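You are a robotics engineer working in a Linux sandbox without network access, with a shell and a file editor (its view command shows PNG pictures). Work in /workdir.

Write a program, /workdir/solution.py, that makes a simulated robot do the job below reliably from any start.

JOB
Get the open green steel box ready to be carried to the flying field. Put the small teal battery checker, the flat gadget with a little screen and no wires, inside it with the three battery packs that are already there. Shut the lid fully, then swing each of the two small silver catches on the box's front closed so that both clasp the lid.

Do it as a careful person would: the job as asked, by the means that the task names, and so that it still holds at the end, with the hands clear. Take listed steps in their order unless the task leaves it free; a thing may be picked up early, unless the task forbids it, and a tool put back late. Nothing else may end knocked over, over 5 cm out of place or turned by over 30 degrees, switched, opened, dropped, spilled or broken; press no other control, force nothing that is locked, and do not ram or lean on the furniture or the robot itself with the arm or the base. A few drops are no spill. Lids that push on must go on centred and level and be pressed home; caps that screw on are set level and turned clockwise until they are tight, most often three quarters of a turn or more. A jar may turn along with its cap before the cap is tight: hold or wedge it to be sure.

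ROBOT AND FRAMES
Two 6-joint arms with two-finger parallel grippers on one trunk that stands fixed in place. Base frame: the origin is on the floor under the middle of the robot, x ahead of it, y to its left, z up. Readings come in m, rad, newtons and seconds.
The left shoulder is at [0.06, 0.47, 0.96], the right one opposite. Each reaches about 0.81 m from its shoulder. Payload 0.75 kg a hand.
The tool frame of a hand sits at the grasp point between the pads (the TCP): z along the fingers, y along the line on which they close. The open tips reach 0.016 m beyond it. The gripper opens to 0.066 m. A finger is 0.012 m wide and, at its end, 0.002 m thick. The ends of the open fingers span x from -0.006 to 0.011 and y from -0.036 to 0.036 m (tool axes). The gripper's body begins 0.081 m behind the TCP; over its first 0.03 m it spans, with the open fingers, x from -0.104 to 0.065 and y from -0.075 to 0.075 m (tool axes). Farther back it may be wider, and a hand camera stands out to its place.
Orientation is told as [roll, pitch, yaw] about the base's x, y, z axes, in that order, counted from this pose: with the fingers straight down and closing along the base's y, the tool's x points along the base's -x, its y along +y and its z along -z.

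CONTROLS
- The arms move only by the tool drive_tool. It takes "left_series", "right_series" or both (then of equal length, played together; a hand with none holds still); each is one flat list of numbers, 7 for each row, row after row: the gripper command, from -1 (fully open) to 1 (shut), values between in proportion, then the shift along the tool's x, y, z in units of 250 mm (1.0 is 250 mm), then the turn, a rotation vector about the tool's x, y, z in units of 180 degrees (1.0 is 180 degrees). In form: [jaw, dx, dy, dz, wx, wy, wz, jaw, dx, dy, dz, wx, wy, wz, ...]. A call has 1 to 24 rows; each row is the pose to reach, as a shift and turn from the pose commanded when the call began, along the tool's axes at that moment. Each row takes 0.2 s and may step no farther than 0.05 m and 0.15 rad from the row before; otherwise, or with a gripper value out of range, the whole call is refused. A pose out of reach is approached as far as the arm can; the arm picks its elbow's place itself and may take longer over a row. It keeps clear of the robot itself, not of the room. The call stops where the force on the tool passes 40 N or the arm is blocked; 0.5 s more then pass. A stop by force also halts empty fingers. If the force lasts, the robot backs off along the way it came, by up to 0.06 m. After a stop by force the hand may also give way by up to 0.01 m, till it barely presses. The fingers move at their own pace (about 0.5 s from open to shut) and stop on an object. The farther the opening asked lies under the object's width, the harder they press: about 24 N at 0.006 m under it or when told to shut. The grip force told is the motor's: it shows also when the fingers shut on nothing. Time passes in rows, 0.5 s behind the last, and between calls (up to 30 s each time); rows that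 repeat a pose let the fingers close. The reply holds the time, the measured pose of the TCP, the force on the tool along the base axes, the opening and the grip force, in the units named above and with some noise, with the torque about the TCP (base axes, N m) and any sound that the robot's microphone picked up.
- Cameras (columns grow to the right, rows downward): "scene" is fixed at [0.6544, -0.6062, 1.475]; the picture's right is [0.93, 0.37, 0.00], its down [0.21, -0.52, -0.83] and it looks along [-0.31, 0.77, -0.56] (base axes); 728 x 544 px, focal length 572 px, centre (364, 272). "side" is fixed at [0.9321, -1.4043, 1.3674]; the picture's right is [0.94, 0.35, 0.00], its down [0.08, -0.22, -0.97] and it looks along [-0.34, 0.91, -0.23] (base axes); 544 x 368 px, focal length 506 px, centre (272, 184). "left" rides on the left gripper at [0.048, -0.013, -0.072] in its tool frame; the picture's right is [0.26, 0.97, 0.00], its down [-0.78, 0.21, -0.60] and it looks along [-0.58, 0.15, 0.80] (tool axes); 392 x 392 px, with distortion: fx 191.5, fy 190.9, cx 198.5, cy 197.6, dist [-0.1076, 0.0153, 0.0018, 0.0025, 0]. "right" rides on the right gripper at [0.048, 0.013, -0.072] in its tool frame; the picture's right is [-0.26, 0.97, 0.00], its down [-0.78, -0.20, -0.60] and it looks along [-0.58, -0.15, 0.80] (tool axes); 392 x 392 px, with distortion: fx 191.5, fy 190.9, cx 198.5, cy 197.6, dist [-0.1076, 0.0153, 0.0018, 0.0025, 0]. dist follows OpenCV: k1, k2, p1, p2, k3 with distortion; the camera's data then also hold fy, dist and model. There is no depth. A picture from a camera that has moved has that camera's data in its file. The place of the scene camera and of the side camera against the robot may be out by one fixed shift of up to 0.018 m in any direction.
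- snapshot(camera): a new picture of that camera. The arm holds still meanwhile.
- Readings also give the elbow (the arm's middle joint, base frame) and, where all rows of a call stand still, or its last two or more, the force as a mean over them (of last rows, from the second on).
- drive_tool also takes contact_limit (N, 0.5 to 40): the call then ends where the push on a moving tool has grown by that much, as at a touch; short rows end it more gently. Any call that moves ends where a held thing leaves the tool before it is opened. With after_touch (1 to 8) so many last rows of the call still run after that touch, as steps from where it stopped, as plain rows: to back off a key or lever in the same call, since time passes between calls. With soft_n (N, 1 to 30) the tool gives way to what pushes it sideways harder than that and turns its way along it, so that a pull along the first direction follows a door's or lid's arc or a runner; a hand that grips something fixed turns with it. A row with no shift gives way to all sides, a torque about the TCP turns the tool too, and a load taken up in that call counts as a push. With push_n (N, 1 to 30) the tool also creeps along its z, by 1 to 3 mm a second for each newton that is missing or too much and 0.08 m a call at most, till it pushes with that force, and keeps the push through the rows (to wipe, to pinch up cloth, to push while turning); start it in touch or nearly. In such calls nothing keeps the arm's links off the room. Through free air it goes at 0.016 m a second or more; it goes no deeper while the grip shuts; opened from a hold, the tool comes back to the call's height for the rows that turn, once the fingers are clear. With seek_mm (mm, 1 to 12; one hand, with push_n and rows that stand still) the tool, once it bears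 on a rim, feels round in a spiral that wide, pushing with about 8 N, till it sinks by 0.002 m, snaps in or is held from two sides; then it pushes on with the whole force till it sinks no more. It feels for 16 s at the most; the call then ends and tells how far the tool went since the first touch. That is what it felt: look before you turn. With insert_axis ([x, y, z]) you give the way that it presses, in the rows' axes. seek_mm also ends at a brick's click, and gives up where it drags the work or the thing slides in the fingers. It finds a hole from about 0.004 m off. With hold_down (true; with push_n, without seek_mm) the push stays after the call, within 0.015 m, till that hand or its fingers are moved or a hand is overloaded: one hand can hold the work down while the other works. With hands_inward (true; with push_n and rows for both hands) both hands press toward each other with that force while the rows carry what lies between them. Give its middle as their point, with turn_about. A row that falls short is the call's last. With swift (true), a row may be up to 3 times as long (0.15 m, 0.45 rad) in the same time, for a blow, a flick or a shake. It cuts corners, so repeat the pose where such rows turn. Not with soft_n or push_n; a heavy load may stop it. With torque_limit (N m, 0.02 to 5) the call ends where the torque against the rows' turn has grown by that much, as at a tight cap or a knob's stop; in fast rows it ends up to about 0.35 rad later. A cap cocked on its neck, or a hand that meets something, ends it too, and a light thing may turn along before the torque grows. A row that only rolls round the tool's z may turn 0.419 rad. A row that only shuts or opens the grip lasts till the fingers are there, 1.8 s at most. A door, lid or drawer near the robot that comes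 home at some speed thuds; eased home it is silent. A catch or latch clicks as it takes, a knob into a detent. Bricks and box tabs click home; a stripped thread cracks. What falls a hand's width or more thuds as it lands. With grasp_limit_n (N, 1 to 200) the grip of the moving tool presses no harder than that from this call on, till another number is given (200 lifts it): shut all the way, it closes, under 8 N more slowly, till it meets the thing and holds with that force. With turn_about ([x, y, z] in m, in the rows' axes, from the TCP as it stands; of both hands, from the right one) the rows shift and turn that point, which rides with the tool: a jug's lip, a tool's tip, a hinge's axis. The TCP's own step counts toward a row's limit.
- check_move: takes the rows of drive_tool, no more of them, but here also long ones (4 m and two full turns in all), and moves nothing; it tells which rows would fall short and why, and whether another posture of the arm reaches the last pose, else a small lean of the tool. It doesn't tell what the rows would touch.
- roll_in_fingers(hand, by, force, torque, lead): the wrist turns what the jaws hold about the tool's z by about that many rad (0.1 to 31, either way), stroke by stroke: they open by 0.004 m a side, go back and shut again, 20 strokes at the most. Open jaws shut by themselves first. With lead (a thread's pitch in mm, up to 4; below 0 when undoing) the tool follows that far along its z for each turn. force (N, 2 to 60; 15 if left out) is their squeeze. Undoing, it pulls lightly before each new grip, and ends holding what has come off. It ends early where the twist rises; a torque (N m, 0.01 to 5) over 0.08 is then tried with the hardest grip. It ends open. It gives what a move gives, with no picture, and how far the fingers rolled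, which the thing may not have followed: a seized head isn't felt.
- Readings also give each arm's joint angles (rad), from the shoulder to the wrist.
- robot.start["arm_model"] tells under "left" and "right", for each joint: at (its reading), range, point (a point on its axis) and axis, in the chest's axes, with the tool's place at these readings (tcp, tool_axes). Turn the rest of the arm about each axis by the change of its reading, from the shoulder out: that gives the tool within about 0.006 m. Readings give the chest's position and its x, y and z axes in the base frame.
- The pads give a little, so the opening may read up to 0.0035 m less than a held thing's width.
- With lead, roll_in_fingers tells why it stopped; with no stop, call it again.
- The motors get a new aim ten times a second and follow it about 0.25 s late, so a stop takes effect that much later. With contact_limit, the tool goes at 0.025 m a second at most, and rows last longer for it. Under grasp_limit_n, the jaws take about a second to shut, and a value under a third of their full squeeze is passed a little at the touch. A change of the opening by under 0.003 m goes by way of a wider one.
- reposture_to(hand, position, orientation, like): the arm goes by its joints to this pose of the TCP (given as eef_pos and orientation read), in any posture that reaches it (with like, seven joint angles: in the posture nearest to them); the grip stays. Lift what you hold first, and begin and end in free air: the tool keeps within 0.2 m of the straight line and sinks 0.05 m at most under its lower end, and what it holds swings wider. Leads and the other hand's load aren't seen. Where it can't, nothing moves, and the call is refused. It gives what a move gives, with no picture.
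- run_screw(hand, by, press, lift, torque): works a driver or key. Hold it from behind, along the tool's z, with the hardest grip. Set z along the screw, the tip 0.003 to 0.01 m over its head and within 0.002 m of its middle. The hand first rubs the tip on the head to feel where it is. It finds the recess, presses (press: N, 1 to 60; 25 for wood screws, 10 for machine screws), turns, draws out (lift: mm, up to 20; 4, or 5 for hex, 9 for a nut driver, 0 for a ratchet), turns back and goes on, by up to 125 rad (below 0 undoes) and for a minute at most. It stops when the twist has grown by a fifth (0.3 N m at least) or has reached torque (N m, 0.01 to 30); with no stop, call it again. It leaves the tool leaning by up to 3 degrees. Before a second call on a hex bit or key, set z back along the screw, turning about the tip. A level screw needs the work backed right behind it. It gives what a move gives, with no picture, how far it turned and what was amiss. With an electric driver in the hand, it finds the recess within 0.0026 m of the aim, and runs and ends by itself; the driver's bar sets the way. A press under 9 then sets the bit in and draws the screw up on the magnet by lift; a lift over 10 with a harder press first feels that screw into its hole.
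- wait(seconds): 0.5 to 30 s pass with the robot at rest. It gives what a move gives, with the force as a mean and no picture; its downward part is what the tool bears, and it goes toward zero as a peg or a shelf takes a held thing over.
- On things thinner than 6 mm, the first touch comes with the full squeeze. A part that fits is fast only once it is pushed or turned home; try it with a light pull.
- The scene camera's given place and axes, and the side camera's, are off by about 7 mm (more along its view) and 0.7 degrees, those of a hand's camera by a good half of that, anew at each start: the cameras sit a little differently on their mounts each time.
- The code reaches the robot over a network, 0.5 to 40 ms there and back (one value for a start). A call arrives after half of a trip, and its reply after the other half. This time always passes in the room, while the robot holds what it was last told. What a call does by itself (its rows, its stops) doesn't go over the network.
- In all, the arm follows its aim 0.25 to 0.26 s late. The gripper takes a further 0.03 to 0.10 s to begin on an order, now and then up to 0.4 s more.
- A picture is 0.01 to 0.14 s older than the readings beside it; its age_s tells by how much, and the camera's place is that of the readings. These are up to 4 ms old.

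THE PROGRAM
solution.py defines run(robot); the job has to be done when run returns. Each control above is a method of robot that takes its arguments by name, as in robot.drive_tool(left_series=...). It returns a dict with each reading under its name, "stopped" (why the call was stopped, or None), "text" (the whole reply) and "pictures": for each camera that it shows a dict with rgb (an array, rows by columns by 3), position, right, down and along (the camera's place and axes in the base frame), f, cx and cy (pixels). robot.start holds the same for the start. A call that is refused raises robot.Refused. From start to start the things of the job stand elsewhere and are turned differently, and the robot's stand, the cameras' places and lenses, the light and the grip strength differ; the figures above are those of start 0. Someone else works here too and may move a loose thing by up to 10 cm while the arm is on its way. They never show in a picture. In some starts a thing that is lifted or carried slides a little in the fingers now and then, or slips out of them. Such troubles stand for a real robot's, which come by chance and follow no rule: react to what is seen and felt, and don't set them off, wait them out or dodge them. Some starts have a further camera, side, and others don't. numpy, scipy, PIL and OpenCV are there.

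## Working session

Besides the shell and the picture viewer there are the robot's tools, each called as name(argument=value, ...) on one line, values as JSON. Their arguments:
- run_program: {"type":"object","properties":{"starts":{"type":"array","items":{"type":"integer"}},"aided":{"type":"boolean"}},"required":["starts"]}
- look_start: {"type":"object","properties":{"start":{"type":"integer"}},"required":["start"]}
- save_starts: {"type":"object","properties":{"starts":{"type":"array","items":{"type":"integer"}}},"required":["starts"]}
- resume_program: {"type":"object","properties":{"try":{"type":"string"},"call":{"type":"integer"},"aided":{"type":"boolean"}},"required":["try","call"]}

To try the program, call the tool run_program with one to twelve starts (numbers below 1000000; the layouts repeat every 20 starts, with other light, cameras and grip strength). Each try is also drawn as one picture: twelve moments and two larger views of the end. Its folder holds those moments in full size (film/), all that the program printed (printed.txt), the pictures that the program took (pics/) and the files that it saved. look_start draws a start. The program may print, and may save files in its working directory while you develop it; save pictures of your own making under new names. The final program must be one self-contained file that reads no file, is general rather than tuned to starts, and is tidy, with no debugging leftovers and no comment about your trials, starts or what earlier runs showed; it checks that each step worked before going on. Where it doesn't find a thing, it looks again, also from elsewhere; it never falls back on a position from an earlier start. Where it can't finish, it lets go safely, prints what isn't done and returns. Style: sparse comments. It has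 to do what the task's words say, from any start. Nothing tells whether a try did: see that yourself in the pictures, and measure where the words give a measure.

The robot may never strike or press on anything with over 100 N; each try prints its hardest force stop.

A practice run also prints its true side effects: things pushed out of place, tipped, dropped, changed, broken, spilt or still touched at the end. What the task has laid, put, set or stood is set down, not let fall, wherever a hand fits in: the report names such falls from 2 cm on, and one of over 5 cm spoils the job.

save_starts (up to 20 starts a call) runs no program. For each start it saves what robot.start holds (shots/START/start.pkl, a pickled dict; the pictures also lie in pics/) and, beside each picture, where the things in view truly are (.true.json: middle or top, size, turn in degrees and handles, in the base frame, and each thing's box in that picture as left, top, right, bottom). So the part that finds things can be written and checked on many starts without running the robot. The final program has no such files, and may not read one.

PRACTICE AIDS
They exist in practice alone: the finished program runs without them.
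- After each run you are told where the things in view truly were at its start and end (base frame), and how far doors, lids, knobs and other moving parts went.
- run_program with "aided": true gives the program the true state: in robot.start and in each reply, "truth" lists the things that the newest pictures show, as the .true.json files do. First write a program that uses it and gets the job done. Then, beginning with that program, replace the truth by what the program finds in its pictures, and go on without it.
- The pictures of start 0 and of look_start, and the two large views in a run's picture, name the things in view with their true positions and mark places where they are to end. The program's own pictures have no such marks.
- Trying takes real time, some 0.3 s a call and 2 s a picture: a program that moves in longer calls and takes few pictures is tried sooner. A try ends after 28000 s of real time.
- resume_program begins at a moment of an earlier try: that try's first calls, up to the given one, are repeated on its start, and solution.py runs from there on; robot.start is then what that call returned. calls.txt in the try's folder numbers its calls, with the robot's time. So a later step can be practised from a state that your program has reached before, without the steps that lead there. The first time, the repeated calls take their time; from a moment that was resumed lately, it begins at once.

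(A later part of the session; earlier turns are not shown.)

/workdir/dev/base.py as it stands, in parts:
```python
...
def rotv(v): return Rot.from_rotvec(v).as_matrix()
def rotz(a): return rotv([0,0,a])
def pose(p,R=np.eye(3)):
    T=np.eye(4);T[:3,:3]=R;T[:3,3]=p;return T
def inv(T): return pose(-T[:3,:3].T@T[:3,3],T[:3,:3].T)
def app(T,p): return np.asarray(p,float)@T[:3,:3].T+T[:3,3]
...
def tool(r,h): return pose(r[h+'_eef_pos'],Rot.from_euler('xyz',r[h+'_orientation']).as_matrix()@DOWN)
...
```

run_program(starts=[0], aided=true)

```text
start 0: the program ran to its end; ended at 19 s after 25 calls; force stops 0; side effects: none; picture: runs/003_start0/film.png
truly, at the start (base frame, m): battery checker middle [0.631, -0.071, 0.761], turned 0.0 degrees; battery safety box middle [0.461, 0.102, 0.805], turned -52.0 degrees; safety box lid middle [0.553, 0.175, 0.952], turned to 105.0 degrees (shut 0.0, open 105.0); left box catch middle [0.325, 0.113, 0.823], turned to 60.0 degrees (shut 0.0, open 60.0); right box catch middle [0.441, -0.033, 0.823], turned to 60.0 degrees (shut 0.0, open 60.0); battery pack middle [0.402, 0.148, 0.77], turned -50.0 degrees; battery pack middle [0.431, 0.179, 0.765], turned -52.0 degrees; battery pack middle [0.459, 0.209, 0.765], turned -53.0 degrees; red battery wire middle [0.447, 0.086, 0.761]; red battery wire middle [0.469, 0.122, 0.761]; black battery wire middle [0.455, 0.092, 0.761]; black battery wire middle [0.477, 0.129, 0.761]; red battery wire middle [0.493, 0.156, 0.761]; black battery wire middle [0.501, 0.162, 0.761]
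truly, at the end (base frame, m): battery checker middle [0.631, -0.071, 0.761], turned 0.0 degrees; battery safety box middle [0.461, 0.102, 0.805], turned -52.0 degrees; safety box lid middle [0.553, 0.175, 0.952], turned to 105.0 degrees (shut 0.0, open 105.0); left box catch middle [0.325, 0.113, 0.823], turned to 60.0 degrees (shut 0.0, open 60.0); right box catch middle [0.441, -0.033, 0.823], turned to 60.0 degrees (shut 0.0, open 60.0); battery pack middle [0.76, 0.032, 0.764], turned 41.0 degrees; purple pack's plug middle [0.5, 0.091, 0.757], turned -141.0 degrees; battery pack middle [0.799, -0.01, 0.766], turned 48.0 degrees; battery pack middle [0.402, 0.148, 0.77], turned -50.0 degrees; red battery wire middle [0.447, 0.086, 0.761]; green pack's plug middle [0.524, 0.124, 0.757], turned -142.0 degrees; black battery wire middle [0.455, 0.092, 0.761]; pitch stick middle [0.723, 0.109, 0.804], turned to 0.0 degrees (shut -25.0, open 25.0); pitch stick gimbal middle [0.723, 0.109, 0.786], turned to -0.0 degrees (shut -22.0, open 22.0); radio controller middle [0.697, 0.146, 0.769], turned -39.0 degrees; red battery wire middle [0.469, 0.122, 0.761]
truly, parts that move: safety box lid turns from 0 (shut) to 105 (open) degrees: 105 at the start, 105 to 105 on the way, 105 at the end; left box catch turns from 0 (shut) to 60 (open) degrees: 60 at the start, 60 to 60 on the way, 60 at the end; right box catch turns from 0 (shut) to 60 (open) degrees: 60 at the start, 60 to 60 on the way, 60 at the end; pitch stick turns from -25 (shut) to 25 (open) degrees: 0 at the start, 0 to 0 on the way, 0 at the end; pitch stick gimbal turns from -22 (shut) to 22 (open) degrees: -0 at the start, -0 to -0 on the way, -0 at the end; throttle stick turns from -25 (shut) to 25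 (open) degrees: -25 at the start, -25 to -25 on the way, -25 at the end; throttle stick gimbal turns from -22 (shut) to 22 (open) degrees: -0 at the start, -0 to -0 on the way, -0 at the end
5, -0.312, 1.206]
chest position: [0.0, -0.0001, 0.96]
chest axes: [[1.0, 0.0, 0.0], [0.0, 1.0, 0.0], [0.0, 0.0, 1.0]]
dict_keys(['stopped', 'text', 'clock', 'left_eef_pos', 'left_orientation', 'left_ft_force', 'left_torque', 'left_gripper_width', 'left_gripper_force', 'left_joint angles', 'left_elbow', 'right_eef_pos', 'right_orientation', 'right_ft_force', 'right_torque', 'right_gripper_width', 'right_gripper_force', 'right_joint angles', 'right_elbow', 'chest position', 'chest axes', 'truth', 'pictures', 'arm_model'])
right err mm [-3.1  2.2 -1.4] deg [-0.1  0.9 -0.2] F [12.6, 4.5, 5.3] stop None t 2.4 []
clock: 2.4
left_eef_pos: [0.3, 0.1895, 1.1559]
left_orientation: [0.007, 0.005, 0.0]
left_ft_force: [3.1, -4.6, 5.0]
left_torque: [0.13, 0.23, -0.06]
left_gripper_width: 0.0659
left_gripper_force: 0.1
left_joint angles: [0.862, 0.101, 0.0, 1.121, 0.0, 1.93, 0.862]
left_elbow: [0.1179, 0.402, 1.253]
right_eef_pos: [0.3469, -0.3478, 1.0486]
right_orientation: [0.001, 0.015, 0.003]
right_ft_force: [12.6, 4.5, 5.3]
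right_torque: [-0.29, 0.39, -0.01]
right_gripper_width: 0.0659
right_gripper_force: 0.0
right_joint angles: [0.398, -0.147, 0.0, 1.775, 0.009, 1.527, 0.393]
right_elbow: [0.074, -0.4639, 1.2651]
right joints allow a turn about the tool's z of: [2.618, -3.316]
chest position: [0.0, -0.0001, 0.96]
chest axes: [[1.0, 0.0, 0.0], [0.0, 1.0, 0.0], [0.0, 0.0, 1.0]]
left err mm [-0.2454  2.5758  1.1   ] deg [0.  0.  0.2] F [-9.8, 17.1, -3.9] stop None t 4.3 []
left err mm [ 0.1546 -1.0242  1.5   ] deg [ 0.2 -0.1 -0.2] F [-12.8, 22.4, -7.6] stop None t 5.2 []
left err mm [  0.7961  -1.2082 -16.2   ] deg [-1.7 -0.   0.2] F [9.6, -17.4, -2.8] stop None t 6.8 []
left err mm [-1.7039 -1.2082 -0.6   ] deg [ 0.  -0.2  0.2] F [9.1, -17.9, -3.6] stop None t 7.7 []
left err mm [ 0.4561 -0.9865 19.    ] deg [ 2.   0.5 -0.9] F [0.8, -1.6, 5.5] stop None t 8.9 []
left err mm [-0.1439  0.5135 -1.9   ] deg [-0.3 -0.1  0.2] F [-7.7, 16.2, 1.4] stop None t 9.8 []
grip 0.0 18.4
left err mm [  0.6075   4.7349 -16.1   ] deg [-2.  -0.5  0. ] F [-0.4, -0.8, -8.5] stop None t 13.4 []
right err mm [ 4.7427 -5.5467  4.434 ] deg [ 0.4 -0.   0.1] F [-11.3, -8.5, 4.1] stop None t 15.9 []
right err mm [2.4427 1.2533 3.134 ] deg [ 0.  -0.6 -0.2] F [-1.7, -2.9, 5.2] stop None t 16.9 []
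right err mm [-1.6267 -0.9485 -4.0975] deg [-0.1 -0.1  0.2] F [-14.3, -11.1, 3.9] stop None t 18.2 []
right err mm [ 0.0733  0.3515 -0.5975] deg [0.  0.6 0.1] F [-13.8, -10.9, 3.3] stop None t 19.2 []
```

```bash
cd /workdir; ls runs/003_start0 runs/003_start0/pics; head -40 runs/003_start0/calls.txt | cut -c1-150; cat > dev/sheet.py <<'E'
import sys,pickle,cv2,numpy as np,glob
def sheet(ims,cols,out,size=None,labels=None):
    if size: ims=[cv2.resize(im,(size,int(size*im.shape[0]/im.shape[1])),interpolation=cv2.INTER_CUBIC if size>im.shape[1] else cv2.INTER_AREA) for im in ims]
    h=max(i.shape[0] for i in ims);w=max(i.shape[1] for i in ims)
    rows=(len(ims)+cols-1)//cols;S=np.zeros((rows*h,cols*w,3),np.uint8)
    for k,im in enumerate(ims):
        im=im.copy()
        if labels: cv2.putText(im,str(labels[k]),(4,16),0,0.5,(0,255,255),1)
        S[k//cols*h:k//cols*h+im.shape[0],k%cols*w:k%cols*w+im.shape[1]]=im
    cv2.imwrite(out,S)
if __name__=='__main__':
    cols,size=int(sys.argv[1]),int(sys.argv[2]);fs=sys.argv[3:]
    sheet([cv2.imread(f) for f in fs],cols,'v/s.png',size,[f.split('/')[-1][:-4] for f in fs])
E
python3 dev/sheet.py 3 560 $(ls runs/003_start0/pics/*left.png runs/003_start0/pics/*right.png | grep -v 000_ | tail -6)
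```

```text
runs/003_start0:
calls.txt
film
film.png
log.pkl
pics
printed.txt
solution.py

runs/003_start0/pics:
000_left.json
000_left.png
000_right.json
000_right.png
000_scene.json
000_scene.png
000_side.json
000_side.png
001_left.json
001_left.png
006_left.json
006_left.png
007_scene.json
007_scene.png
010_left.json
010_left.png
011_scene.json
011_scene.png
014_left.json
014_left.png
015_scene.json
015_scene.png
017_left.json
017_left.png
022_right.json
022_right.png
023_scene.json
023_scene.png
026_right.json
026_right.png
027_scene.json
027_scene.png
1 0.0 s snapshot
2 2.4 s drive_tool
3 4.3 s drive_tool
4 5.2 s drive_tool
5 5.2 s snapshot
6 5.3 s snapshot
7 6.8 s drive_tool
8 7.7 s drive_tool
9 7.8 s snapshot
10 7.8 s snapshot
11 8.9 s drive_tool
12 9.8 s drive_tool
13 9.9 s snapshot
14 9.9 s snapshot
15 11.6 s drive_tool
16 11.7 s snapshot
17 13.4 s drive_tool
18 15.9 s drive_tool
19 16.9 s drive_tool
20 16.9 s snapshot
21 16.9 s snapshot
22 18.2 s drive_tool
23 19.2 s drive_tool
24 19.2 s snapshot
25 19.2 s snapshot
```

View /workdir/v/s.png

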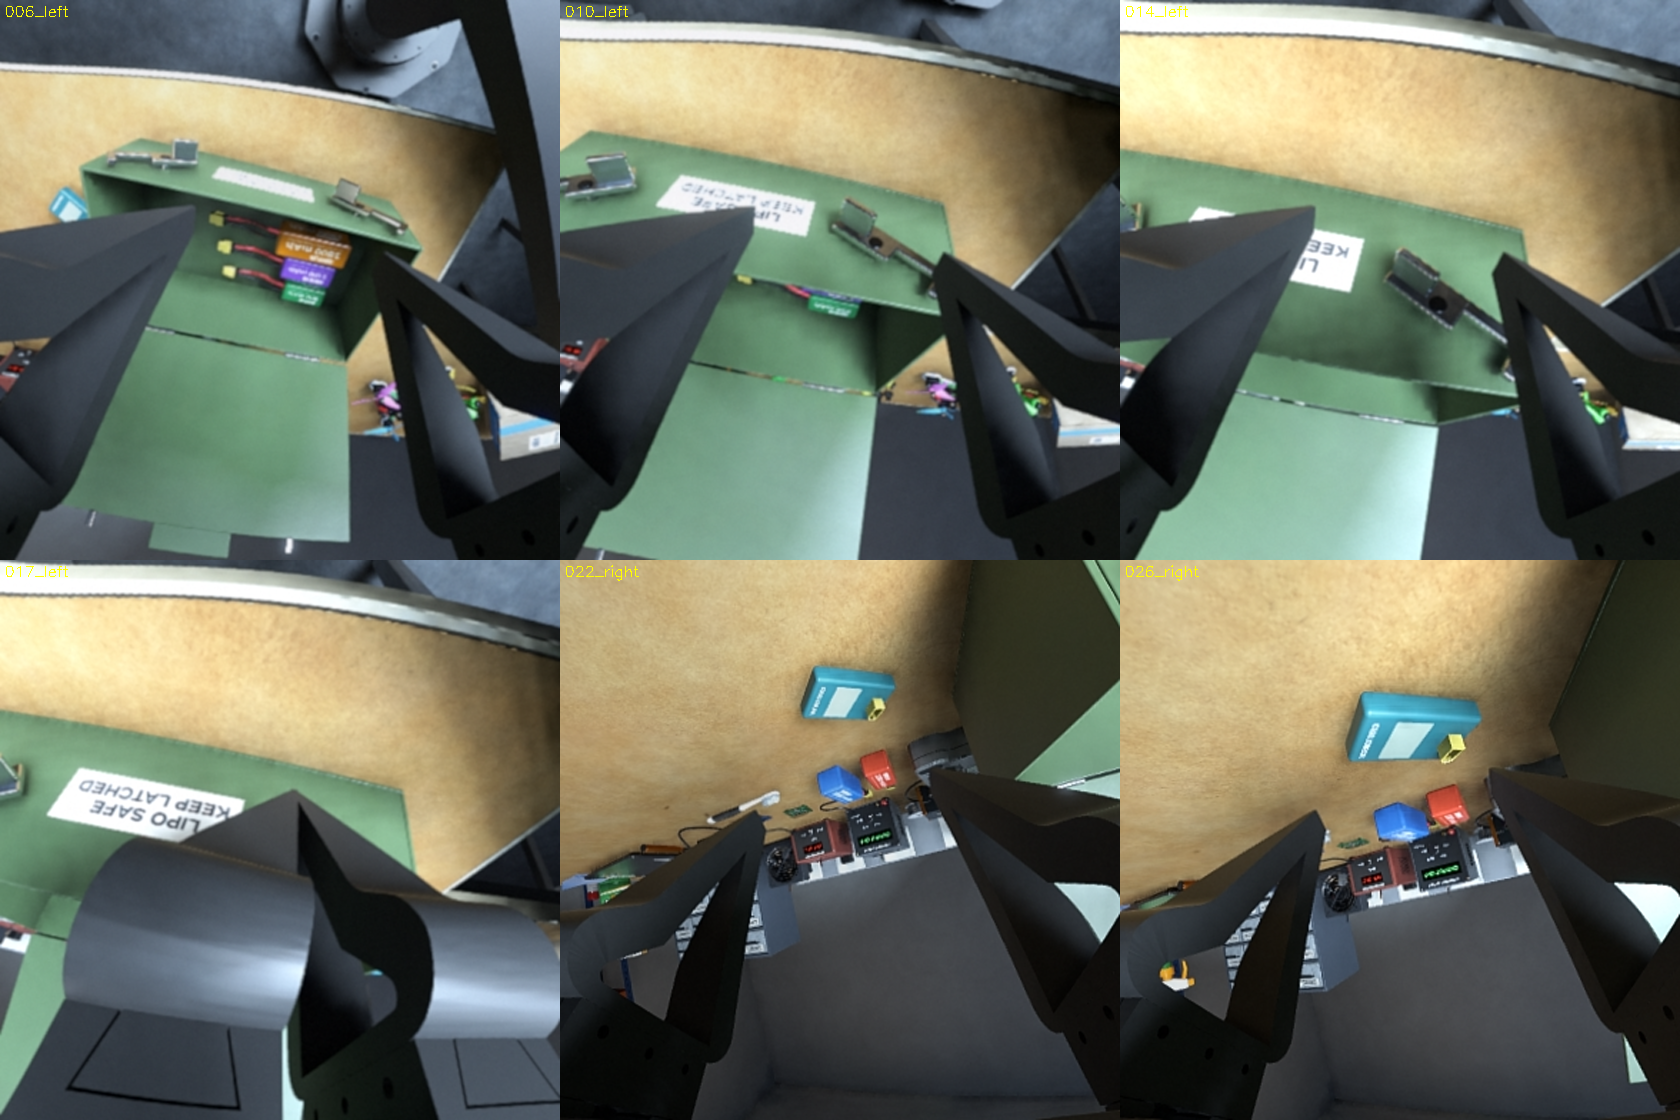

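```bash
cd /workdir; python3 -c "
import cv2,numpy as np
from dev.sheet import sheet
a=cv2.imread('runs/003_start0/pics/015_scene.png')[130:450,200:520]
b=cv2.imread('runs/003_start0/pics/027_scene.png')[224:544,250:570]
c=cv2.imread('shots/16/pics/000_scene.png')[60:380,180:500]
sheet([a,b,c],3,'v/s.png',600)
"; ls runs/003_start0/film
```

```text
00_0s.png
01_5s.png
02_5s.png
03_5s.png
04_8s.png
05_10s.png
06_10s.png
07_16s.png
08_17s.png
09_19s.png
10_19s.png
11_19s.png
```

View /workdir/v/s.png

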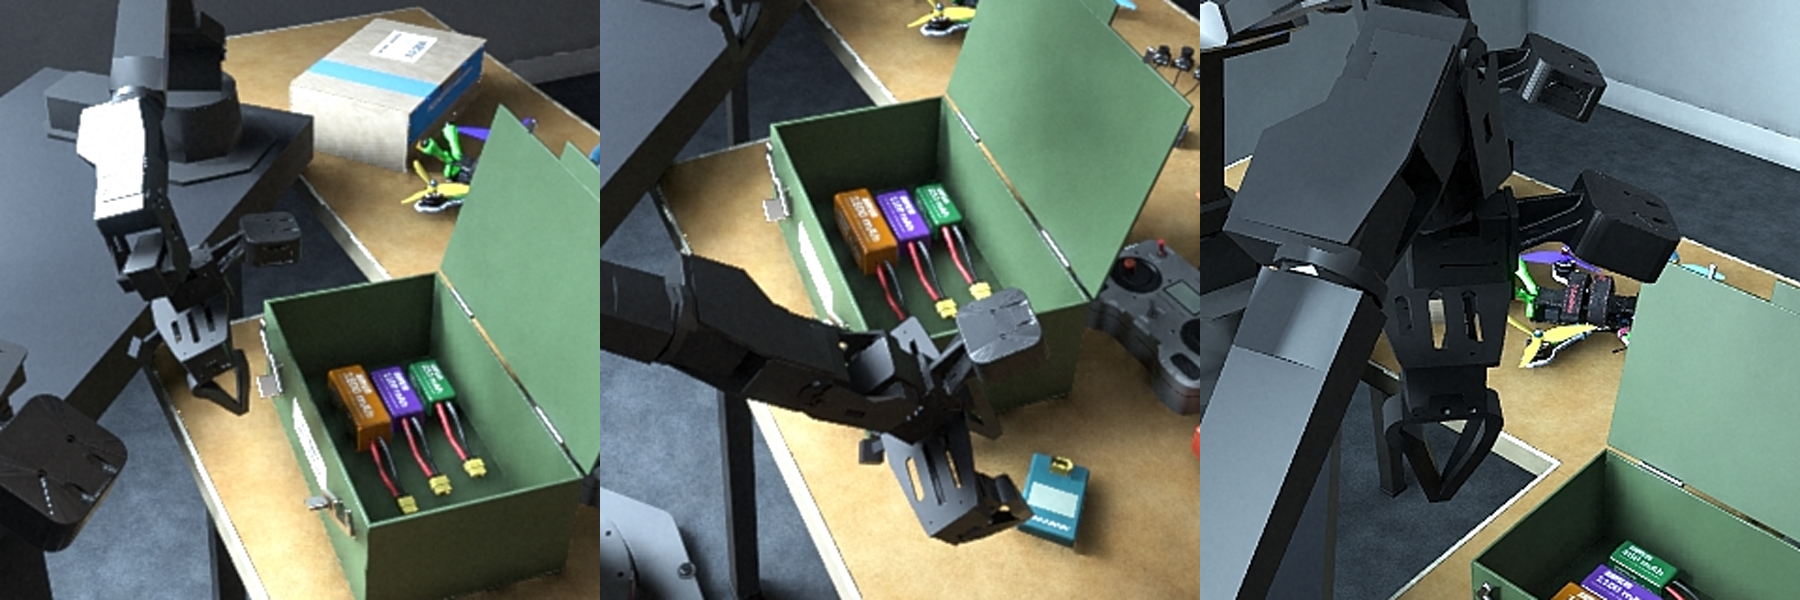

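View /workdir/runs/003_start0/film.png

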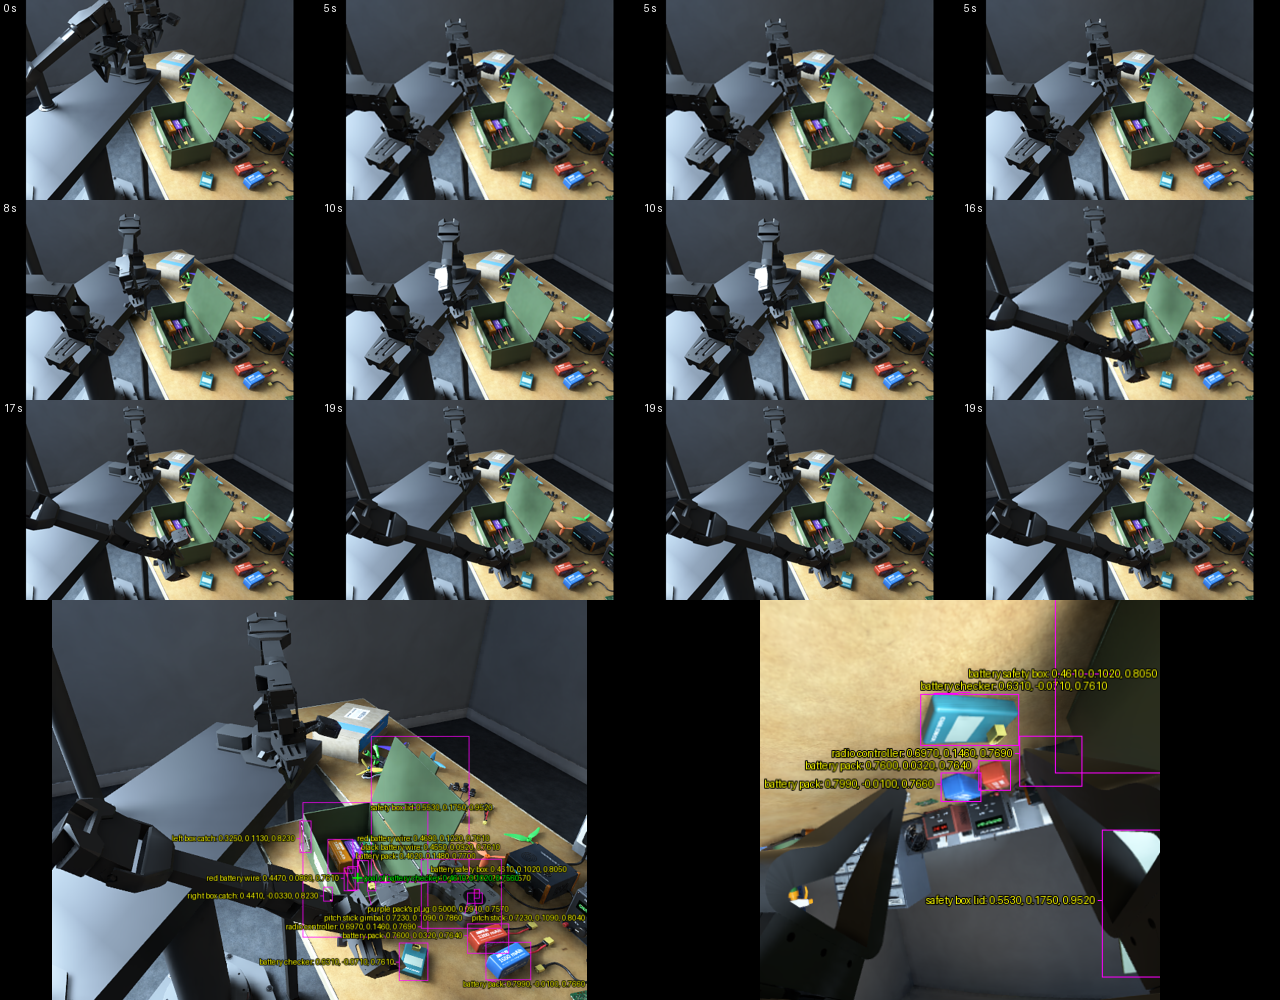

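```bash
cd /workdir; cat > dev/vis.py <<'E'
from dev.base import *
from scipy.ndimage import map_coordinates
class View:
    def __init__(s,pic):
        s.rgb=np.asarray(pic['rgb'])[:,:,:3].astype(np.uint8);s.h,s.w=s.rgb.shape[:2]
        A=np.column_stack([pic['right'],pic['down'],pic['along']]);u,_,vt=np.linalg.svd(A)
        s.T=pose(pic['position'],u@vt)
        s.f=np.array([pic['f'],pic.get('fy',pic['f'])]);s.c=np.array([pic['cx'],pic['cy']])-0.5
        s.d=np.asarray(pic.get('dist',np.zeros(5)),float)
        s.K=np.array([[s.f[0],0,s.c[0]],[0,s.f[1],s.c[1]],[0,0,1]])
    def proj(s,P):
        z=np.maximum(P[...,2],1e-3);x=P[...,0]/z;y=P[...,1]/z
        k1,k2,p1,p2,k3=s.d;r2=x*x+y*y;q=np.minimum(r2,4);g=1+q*(k1+q*(k2+q*k3))
        return np.stack([x*g+2*p1*x*y+p2*(r2+2*x*x),y*g+p1*(r2+2*y*y)+2*p2*x*y],-1)*s.f+s.c
    def ray(s,uv):
        uv=np.asarray(uv,float).reshape(-1,1,2)
        xy=cv2.undistortPointsIter(uv,s.K,s.d,None,None,(cv2.TERM_CRITERIA_COUNT,30,0)).reshape(-1,2)
        return np.column_stack([xy,np.ones(len(xy))])
    def sample(s,img,uv):
        sh=uv.shape[:-1];m=uv.reshape(-1,2).astype(np.float32);n=len(m);pad=(-n)%1024
        m=np.vstack([m,np.zeros((pad,2),np.float32)]).reshape(-1,1024,2)
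        o=cv2.remap(img,m,None,cv2.INTER_LINEAR,borderMode=cv2.BORDER_REPLICATE)
        return o.reshape(-1,*img.shape[2:])[:n].reshape(*sh,*img.shape[2:])
    def inside(s,uv,m=2): return (uv[...,0]>m)&(uv[...,0]<s.w-1-m)&(uv[...,1]>m)&(uv[...,1]<s.h-1-m)
def green(rgb,b=1.0):
    f=np.log(cv2.GaussianBlur(rgb.astype(np.float32),(0,0),b)+6)
    return np.minimum(f[...,1]-f[...,0],f[...,1]-f[...,2])
def load_truth(i):
    th={}
    import glob
    for f in glob.glob(f'shots/{i}/pics/*.true.json'):
        for t in json.load(open(f))['things']: th.setdefault(t['name'],t)
    b=th['battery safety box'];l=th['safety box lid']
    yaw=np.radians(b['yaw'])
    c=th['battery checker']
    return pose([*b['centre'][:2],0.75],rotz(yaw)),pose([*c['centre'][:2],0.75],rotz(np.radians(c['yaw'])))
E
cat > dev/t1.py <<'E'
from dev.vis import *
from dev.sheet import sheet
ims=[]
for i,c in [(0,'left'),(1,'right'),(6,'left'),(8,'right'),(13,'scene'),(14,'scene'),(3,'side'),(7,'scene')]:
    s=pickle.load(open(f'shots/{i}/start.pkl','rb'));v=View(s['pictures'][c])
    g=green(v.rgb);m=cv2.applyColorMap(np.clip((g+0.1)/0.5*255,0,255).astype(np.uint8),cv2.COLORMAP_JET)
    ims.append(m)
sheet(ims,4,'v/s.png',420)
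E
python3 -m dev.t1
```

```text
(no output)
```

View /workdir/v/s.png

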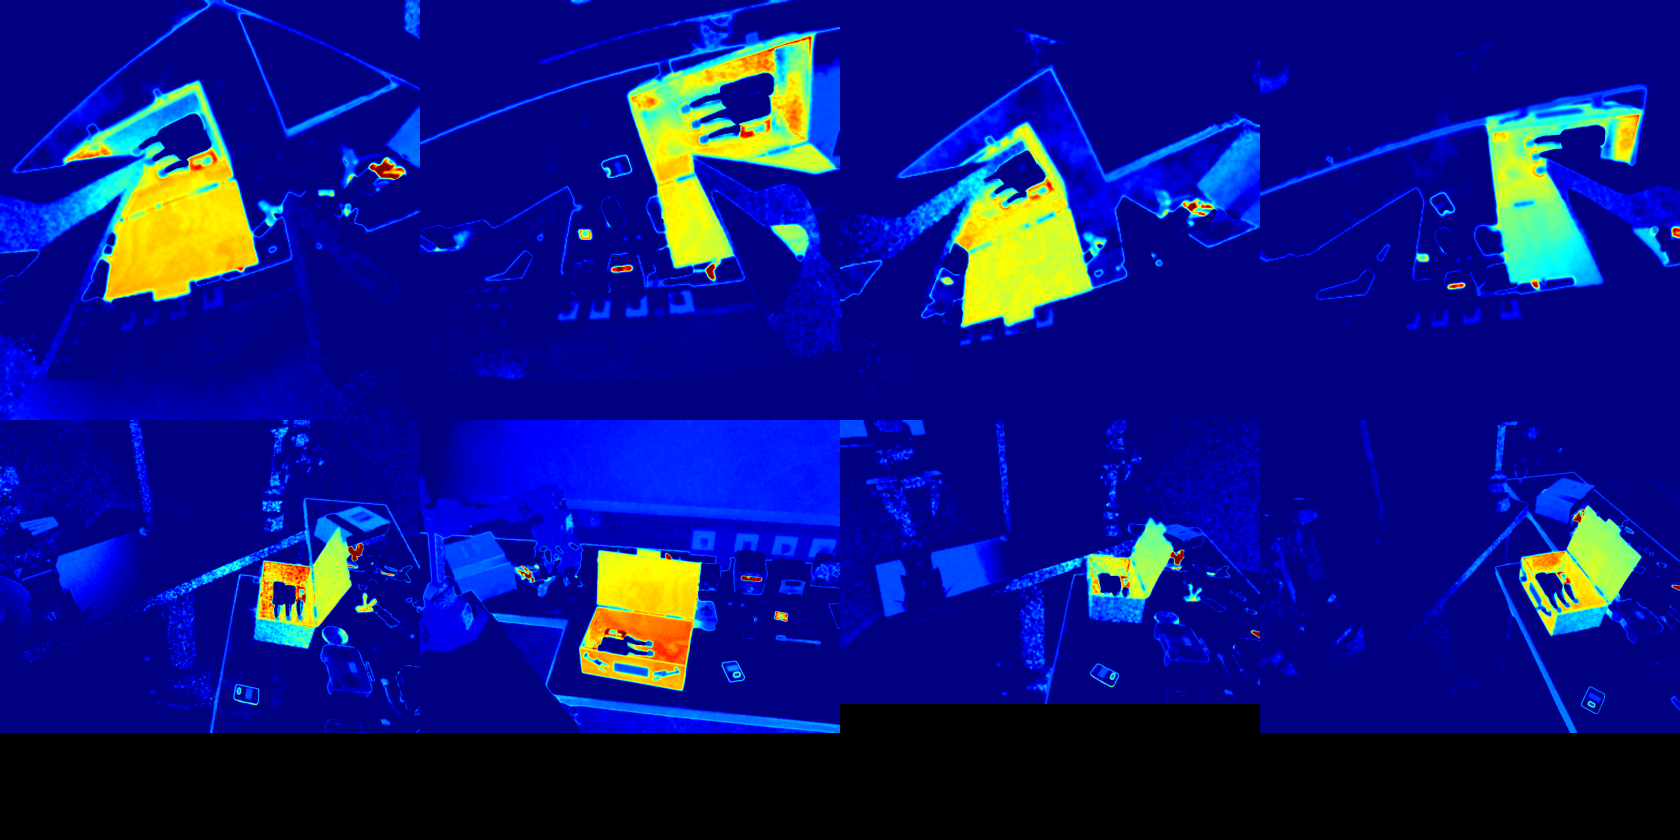

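```bash
cd /workdir; cat > dev/t2.py <<'E'
from dev.vis import *
from dev.sheet import sheet
ims=[]
for c in('left','right'):
    A=np.array([pickle.load(open(f'shots/{i}/start.pkl','rb'))['pictures'][c]['rgb'] for i in range(20)]).astype(float)
    m=np.median(A,0)[:,:,::-1];m=np.clip((m/255)**0.6*255,0,255).astype(np.uint8)
    m=cv2.resize(m,None,fx=2,fy=2,interpolation=cv2.INTER_CUBIC)
    for k in range(0,392,25):
        for l in range(0,392,25): cv2.circle(m,(2*k,2*l),1,(0,255,255) if (k%100 or l%100) else (0,0,255),-1)
    ims.append(m)
sheet(ims,2,'v/s.png')
E
python3 -m dev.t2
```

```text
(no output)
```

View /workdir/v/s.png

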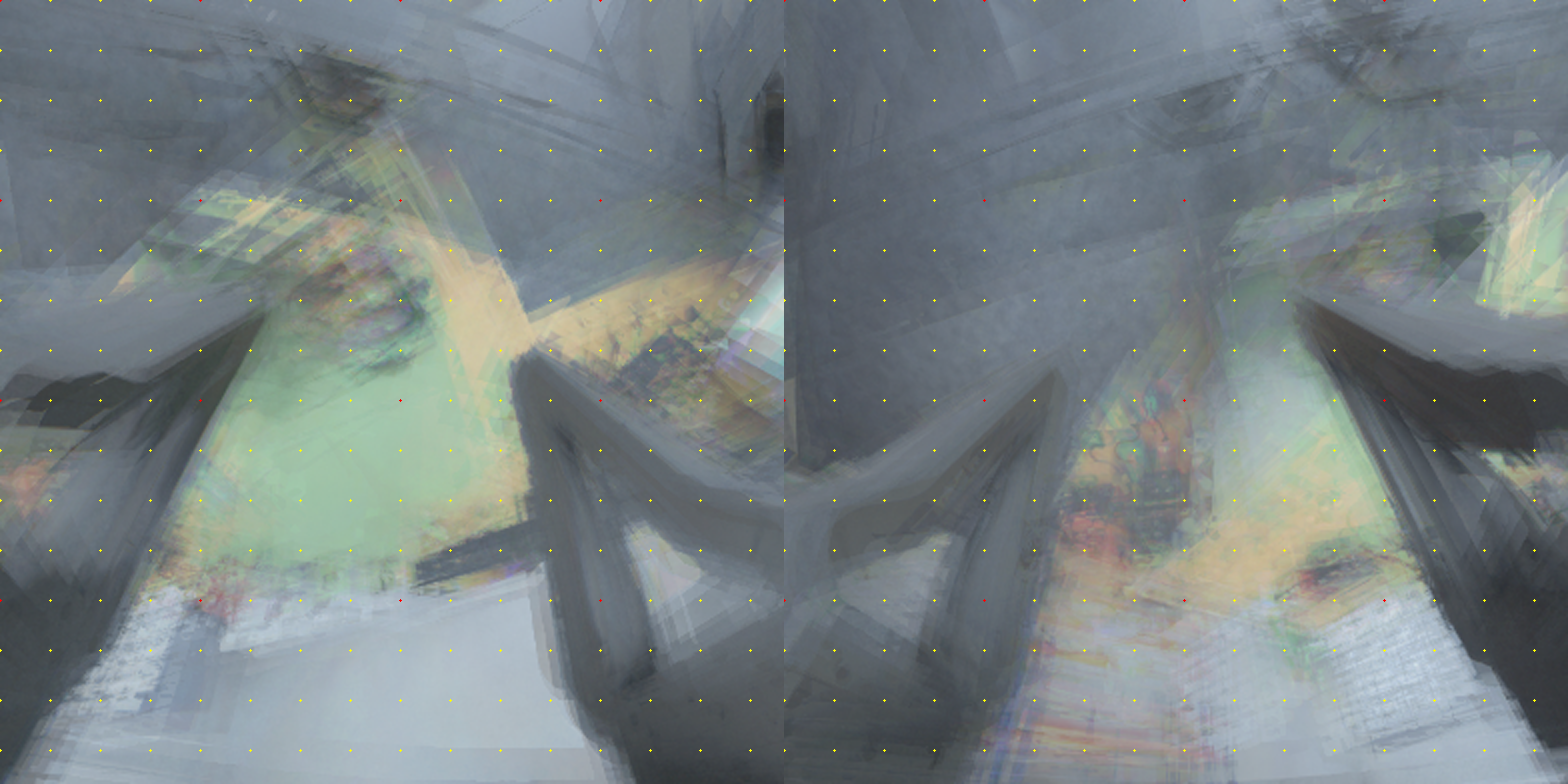

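```bash
cd /workdir; cat >> dev/vis.py <<'E'
HX,HY,HZ=0.15,0.09,0.11
HINGE=np.array([0,0.092,0.111])
LABEL=(0.045,0.046,0.076)
def lid_frame(a): return pose(HINGE,rotv([-a,0,0]))@pose(-HINGE)
def quad(a,b,c): # corner, two neighbours
    a,b,c=(np.asarray(p,float) for p in(a,b,c));return np.array([a,b-a,c-a])
def box_faces(lid):
    L=lid_frame(lid);x,y,z=HX,HY,HZ;lx,l0,l1=LABEL;t=0.1115
    F=[quad([-x,-y,0],[x,-y,0],[-x,-y,z]),quad([-x,y,0],[x,y,0],[-x,y,z]),quad([-x,-y,0],[-x,y,0],[-x,-y,z]),quad([x,-y,0],[x,y,0],[x,-y,z]),
       quad([-x,-y,0.003],[x,-y,0.003],[-x,y,0.003]),
       quad(*app(L,[[-x,-y,t],[x,-y,t],[-x,y,t]])),quad(*app(L,[[-0.035,-y-0.024,t],[0.035,-y-0.024,t],[-0.035,-y,t]])),
       quad([-lx,-y-3e-4,l0],[lx,-y-3e-4,l0],[-lx,-y-3e-4,l1])]
    return np.array(F)
def cast(F,eye,P):
    n=np.cross(F[:,1],F[:,2]);D=P-eye
    den=D@n.T;den[np.abs(den)<1e-12]=1e-12
    t=((F[:,0]-eye)*n).sum(1)/den
    ok=t>0
    for k in(1,2):
        e=F[:,k]/(F[:,k]**2).sum(1)[:,None];u=((eye-F[:,0])*e).sum(1)+t*(D@e.T);ok&=(u>=0)&(u<=1)
    t=np.where(ok,t,np.inf);i=t.argmin(1);t=t.min(1)
    return np.where(np.isfinite(t),i,-1),t
def outline(F,v,C,gap=4.0):
    """visible edge samples: points, tangents, label either side. C: camera in object frame"""
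    P=[];D=[];seen=set();eye=C[:3,3]
    for a,u,w in F:
        for p,d in((a,u),(a,w),(a+u,w),(a+w,u)):
            key=tuple(np.round(2*p+d,3))
            if key in seen: continue
            seen.add(key);L=np.linalg.norm(d)
            n=int(np.clip(L*v.f[0]/np.linalg.norm(p+d/2-eye)/gap,3,60))
            P.append(p+d*((np.arange(n)+0.5)/n)[:,None]);D.append(np.tile(d/L,(n,1)))
    P=np.vstack(P);D=np.vstack(D);ray=P-eye;dist=np.linalg.norm(ray,axis=1)
    side=np.cross(ray,D);sn=np.linalg.norm(side,axis=1);side*=(dist/v.f[0]*1.5/np.maximum(sn,1e-9))[:,None]
    _,t=cast(F,eye,P);a,_=cast(F,eye,P-side);b,_=cast(F,eye,P+side)
    keep=((1-t)*dist<0.003)&(a!=b)&(sn>0.15*dist)
    return P[keep],D[keep],side[keep],a[keep],b[keep]
def finger_mask(v,hand):
    m=np.zeros((v.h,v.w),np.uint8)
    if hand is None: return m
    a=np.array([[-5,125],[148,130],[146,160],[75,300],[20,400],[-5,400]]);b=np.array([[247,172],[270,160],[400,228],[400,400],[285,400],[262,350]])
    for p in(a,b):
        p=p.copy()
        if hand=='right': p[:,0]=396-p[:,0];p[:,1]+=4
        cv2.fillPoly(m,[p.astype(np.int32)],1)
    return m
def nudge(C,x): # camera moved by x=(rot,trans) in own axes
    return C@pose(x[3:],rotv(x[:3]))
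def fit_box(v,C0,lid,hidden,sig=(0.06,0.015),coarse=0.12,dbg=None):
    F=box_faces(lid);paint=np.array([1,1,1,1,1,1,1,0,0.]) # last: outside
    g=np.clip((green(v.rgb)+0.06)/0.18,0,1).astype(np.float32)
    col=np.sqrt(cv2.GaussianBlur(v.rgb.astype(np.float32),(0,0),0.8)+4)
    hid=hidden.astype(np.float32);C=C0.copy()
    def place(C):
        P,D,S,a,b=outline(F,v,C);Pc=app(inv(C),P);uv=v.proj(Pc)
        t=v.proj(app(inv(C),P+D*1e-3))-uv;n=np.column_stack([-t[:,1],t[:,0]]);n/=np.linalg.norm(n,axis=1)[:,None]+1e-12
        n*=np.sign(((v.proj(app(inv(C),P+S))-uv)*n).sum(1))[:,None]
        return P,Pc,uv,n,paint[b]-paint[a],(a<0)|(b<0)
    if coarse:
        P,Pc,uv,n,pol,sil=place(C);k=(pol!=0)&(Pc[:,2]>0.02)&v.inside(uv,-30);Pc,n,pol=Pc[k],n[k],pol[k]
        gb=cv2.GaussianBlur(g,(0,0),2);st=3.5/v.f[0];r=np.arange(-coarse,coarse+1e-9,st);r-=r.mean()
        W=np.stack(np.meshgrid(r,r,np.linspace(-1,1,5)*coarse*0.7),-1).reshape(-1,3)
        u=v.proj(np.einsum('kij,ni->knj',rotv(W),Pc))
        ok=v.inside(u)&(v.sample(hid,u)<0.1)
        sc=((v.sample(gb,u+4*n)-v.sample(gb,u-4*n))*pol*ok).sum(1)
        C=nudge(C,np.r_[W[sc.argmax()],0,0,0])
    for it,rng in enumerate((12,10,8,6,5,4,3,3,2.5,2.5)):
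        P,Pc,uv,n,pol,sil=place(C)
        s=np.arange(-rng-2,rng+2.01,0.5);U=uv[:,None]+n[:,None]*s[None,:,None]
        ok=(Pc[:,2]>0.02)&v.inside(uv,4)&(v.sample(hid,uv)<0.1)
        if it<5: ok&=pol!=0
        P,Pc,uv,n,pol,U=P[ok],Pc[ok],uv[ok],n[ok],pol[ok],U[ok]
        if len(P)<20: return None
        G=v.sample(g,U);step=(G[:,8:]-G[:,:-8])*pol[:,None]
        Cc=v.sample(col,U);grad=np.linalg.norm(Cc[:,5:-3]-Cc[:,3:-5],axis=2);s=s[4:-4]
        free=v.sample(hid,U[:,4:-4])<0.1
        if it<5: resp=np.maximum(step,0)*free*np.minimum(grad,1.5)**0.5;thr=0.2
        else: resp=grad*free*np.where(pol[:,None]!=0,np.clip(step*3,0,1),0.6);thr=0.12
        j=(resp*np.exp(-0.5*(s/rng)**2)).argmax(1);i=np.arange(len(j));jj=np.clip(j,1,len(s)-2)
        a,b,c=resp[i,jj-1],resp[i,jj],resp[i,jj+1]
        off=s[jj]+0.5*np.clip(0.5*(a-c)/np.minimum(a-2*b+c,-1e-6),-1,1)
        w0=np.clip(b/thr-0.5,0,1)*(j==jj)*np.where(pol!=0,1,0.4);tgt=uv+n*off[:,None]
        for _ in range(3):
            Pc=app(inv(C),P);u=v.proj(Pc);r=((tgt-u)*n).sum(1)
            J=np.column_stack([((v.proj(app(inv(nudge(np.eye(4),e*1e-5)),Pc))-u)*n).sum(1)/1e-5 for e in np.eye(6)])
            w=w0/(1+(r/(rng/3))**2)**2/(rng/2)**2
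            E=inv(C0)@C;x=np.r_[Rot.from_matrix(E[:3,:3]).as_rotvec(),E[:3,3]];pr=1/np.repeat(sig,3)**2
            H=J.T@(J*w[:,None])+np.diag(pr);C=nudge(C,np.linalg.solve(H,J.T@(w*r)-pr*x))
    good=(np.abs(r)<1.2)&(w0>0.2);q=good[pol!=0].mean() if (pol!=0).any() else 0
    if dbg is not None: dbg.update(uv=u,good=good,tgt=tgt,P=P,r=r,n=n,w=w0)
    return C,q,int(good.sum()),np.linalg.inv(H)
def draw(v,d,k=2):
    im=cv2.resize(v.rgb[:,:,::-1],None,fx=k,fy=k,interpolation=cv2.INTER_CUBIC)
    for u,g in zip(d['uv'],d['good']): cv2.circle(im,tuple(int(round(x)) for x in ((u+0.5)*k-0.5)*8),8,(255,0,255) if g else (0,0,255),-1,cv2.LINE_AA,3)
    return im
E
cat > dev/t3.py <<'E'
from dev.vis import *
from dev.sheet import sheet
ims=[]
for i in range(20):
  s=pickle.load(open(f'shots/{i}/start.pkl','rb'));B,_=load_truth(i)
  for c in('scene','side','left','right'):
    v=View(s['pictures'][c]);C0=inv(B)@v.T;hand=c if c in('left','right') else None;d={}
    t=time.time();o=fit_box(v,C0,np.radians(105),finger_mask(v,hand),coarse=0.12 if hand else 0.04,sig=(0.06,0.015) if hand else (0.02,0.02),dbg=d)
    if o is None: print(i,c,None);continue
    C,q,n,cov=o;Ct=B@C
    ex=''
    if hand:
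        T=tool(s,c);Tt=Ct@inv(v.T)@T;ex=f'tcp {((Tt[:3,3]-T[:3,3])*1000).round(1)}'
    print(i,c,'q %.2f'%q,n,'pos',((Ct[:3,3]-v.T[:3,3])*1000).round(1),'rot',np.degrees(Rot.from_matrix(Ct[:3,:3]@v.T[:3,:3].T).as_rotvec()).round(1),ex,'%.2fs'%(time.time()-t))
    if (i,c) in((16,'scene'),(14,'scene')): ims.append(draw(v,d,3)[540:1560,840:1860] if i==16 else draw(v,d,3)[540:1560,660:1680])
sheet(ims,2,'v/s.png',900)
E
python3 -m dev.t3
```

```text
0 scene q 0.75 400 pos [-21.1   5.5  -1.9] rot [-0.1 -0.3 -0.9]  0.12s
0 side q 0.90 239 pos [-25.7   5.5  -2.9] rot [-0.4  0.2 -0.3]  0.05s
0 left q 0.67 187 pos [ 3.1 -6.2 -7.2] rot [ 1.5 -2.3  0.2] tcp [ 5.9 -4.1 -4.9] 0.07s
0 right q 0.89 132 pos [-5.6  1.8 10.9] rot [ 1.4  1.3 -0.4] tcp [-7.4  3.3  9.5] 0.05s
1 scene q 0.53 236 pos [ 11.2  12.1 -10.6] rot [-0.5 -0.1  0.1]  0.09s
1 side q 0.75 283 pos [-30.9  -6.3   3.7] rot [ 0.2 -0.4 -0.7]  0.05sTraceback (most recent call last):
  File "<frozen runpy>", line 203, in _run_module_as_main
  File "<frozen runpy>", line 88, in _run_code
  File "/workdir/dev/t3.py", line 8, in <module>
    t=time.time();o=fit_box(v,C0,np.radians(105),finger_mask(v,hand),coarse=0.12 if hand else 0.04,sig=(0.06,0.015) if hand else (0.02,0.02),dbg=d)
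                    ~~~~~~~^^^^^^^^^^^^^^^^^^^^^^^^^^^^^^^^^^^^^^^^^^^^^^^^^^^^^^^^^^^^^^^^^^^^^^^^^^^^^^^^^^^^^^^^^^^^^^^^^^^^^^^^^^^^^^^^^^^^^^^^
  File "/workdir/dev/vis.py", line 100, in fit_box
    ok=v.inside(u)&(v.sample(hid,u)<0.1)
                    ~~~~~~~~^^^^^^^
  File "/workdir/dev/vis.py", line 22, in sample
    o=cv2.remap(img,m,None,cv2.INTER_LINEAR,borderMode=cv2.BORDER_REPLICATE)
cv2.error: OpenCV(4.12.0) /io/opencv/modules/imgproc/src/imgwarp.cpp:1703: error: (-215:Assertion failed) !_map1.empty() in function 'remap'
```

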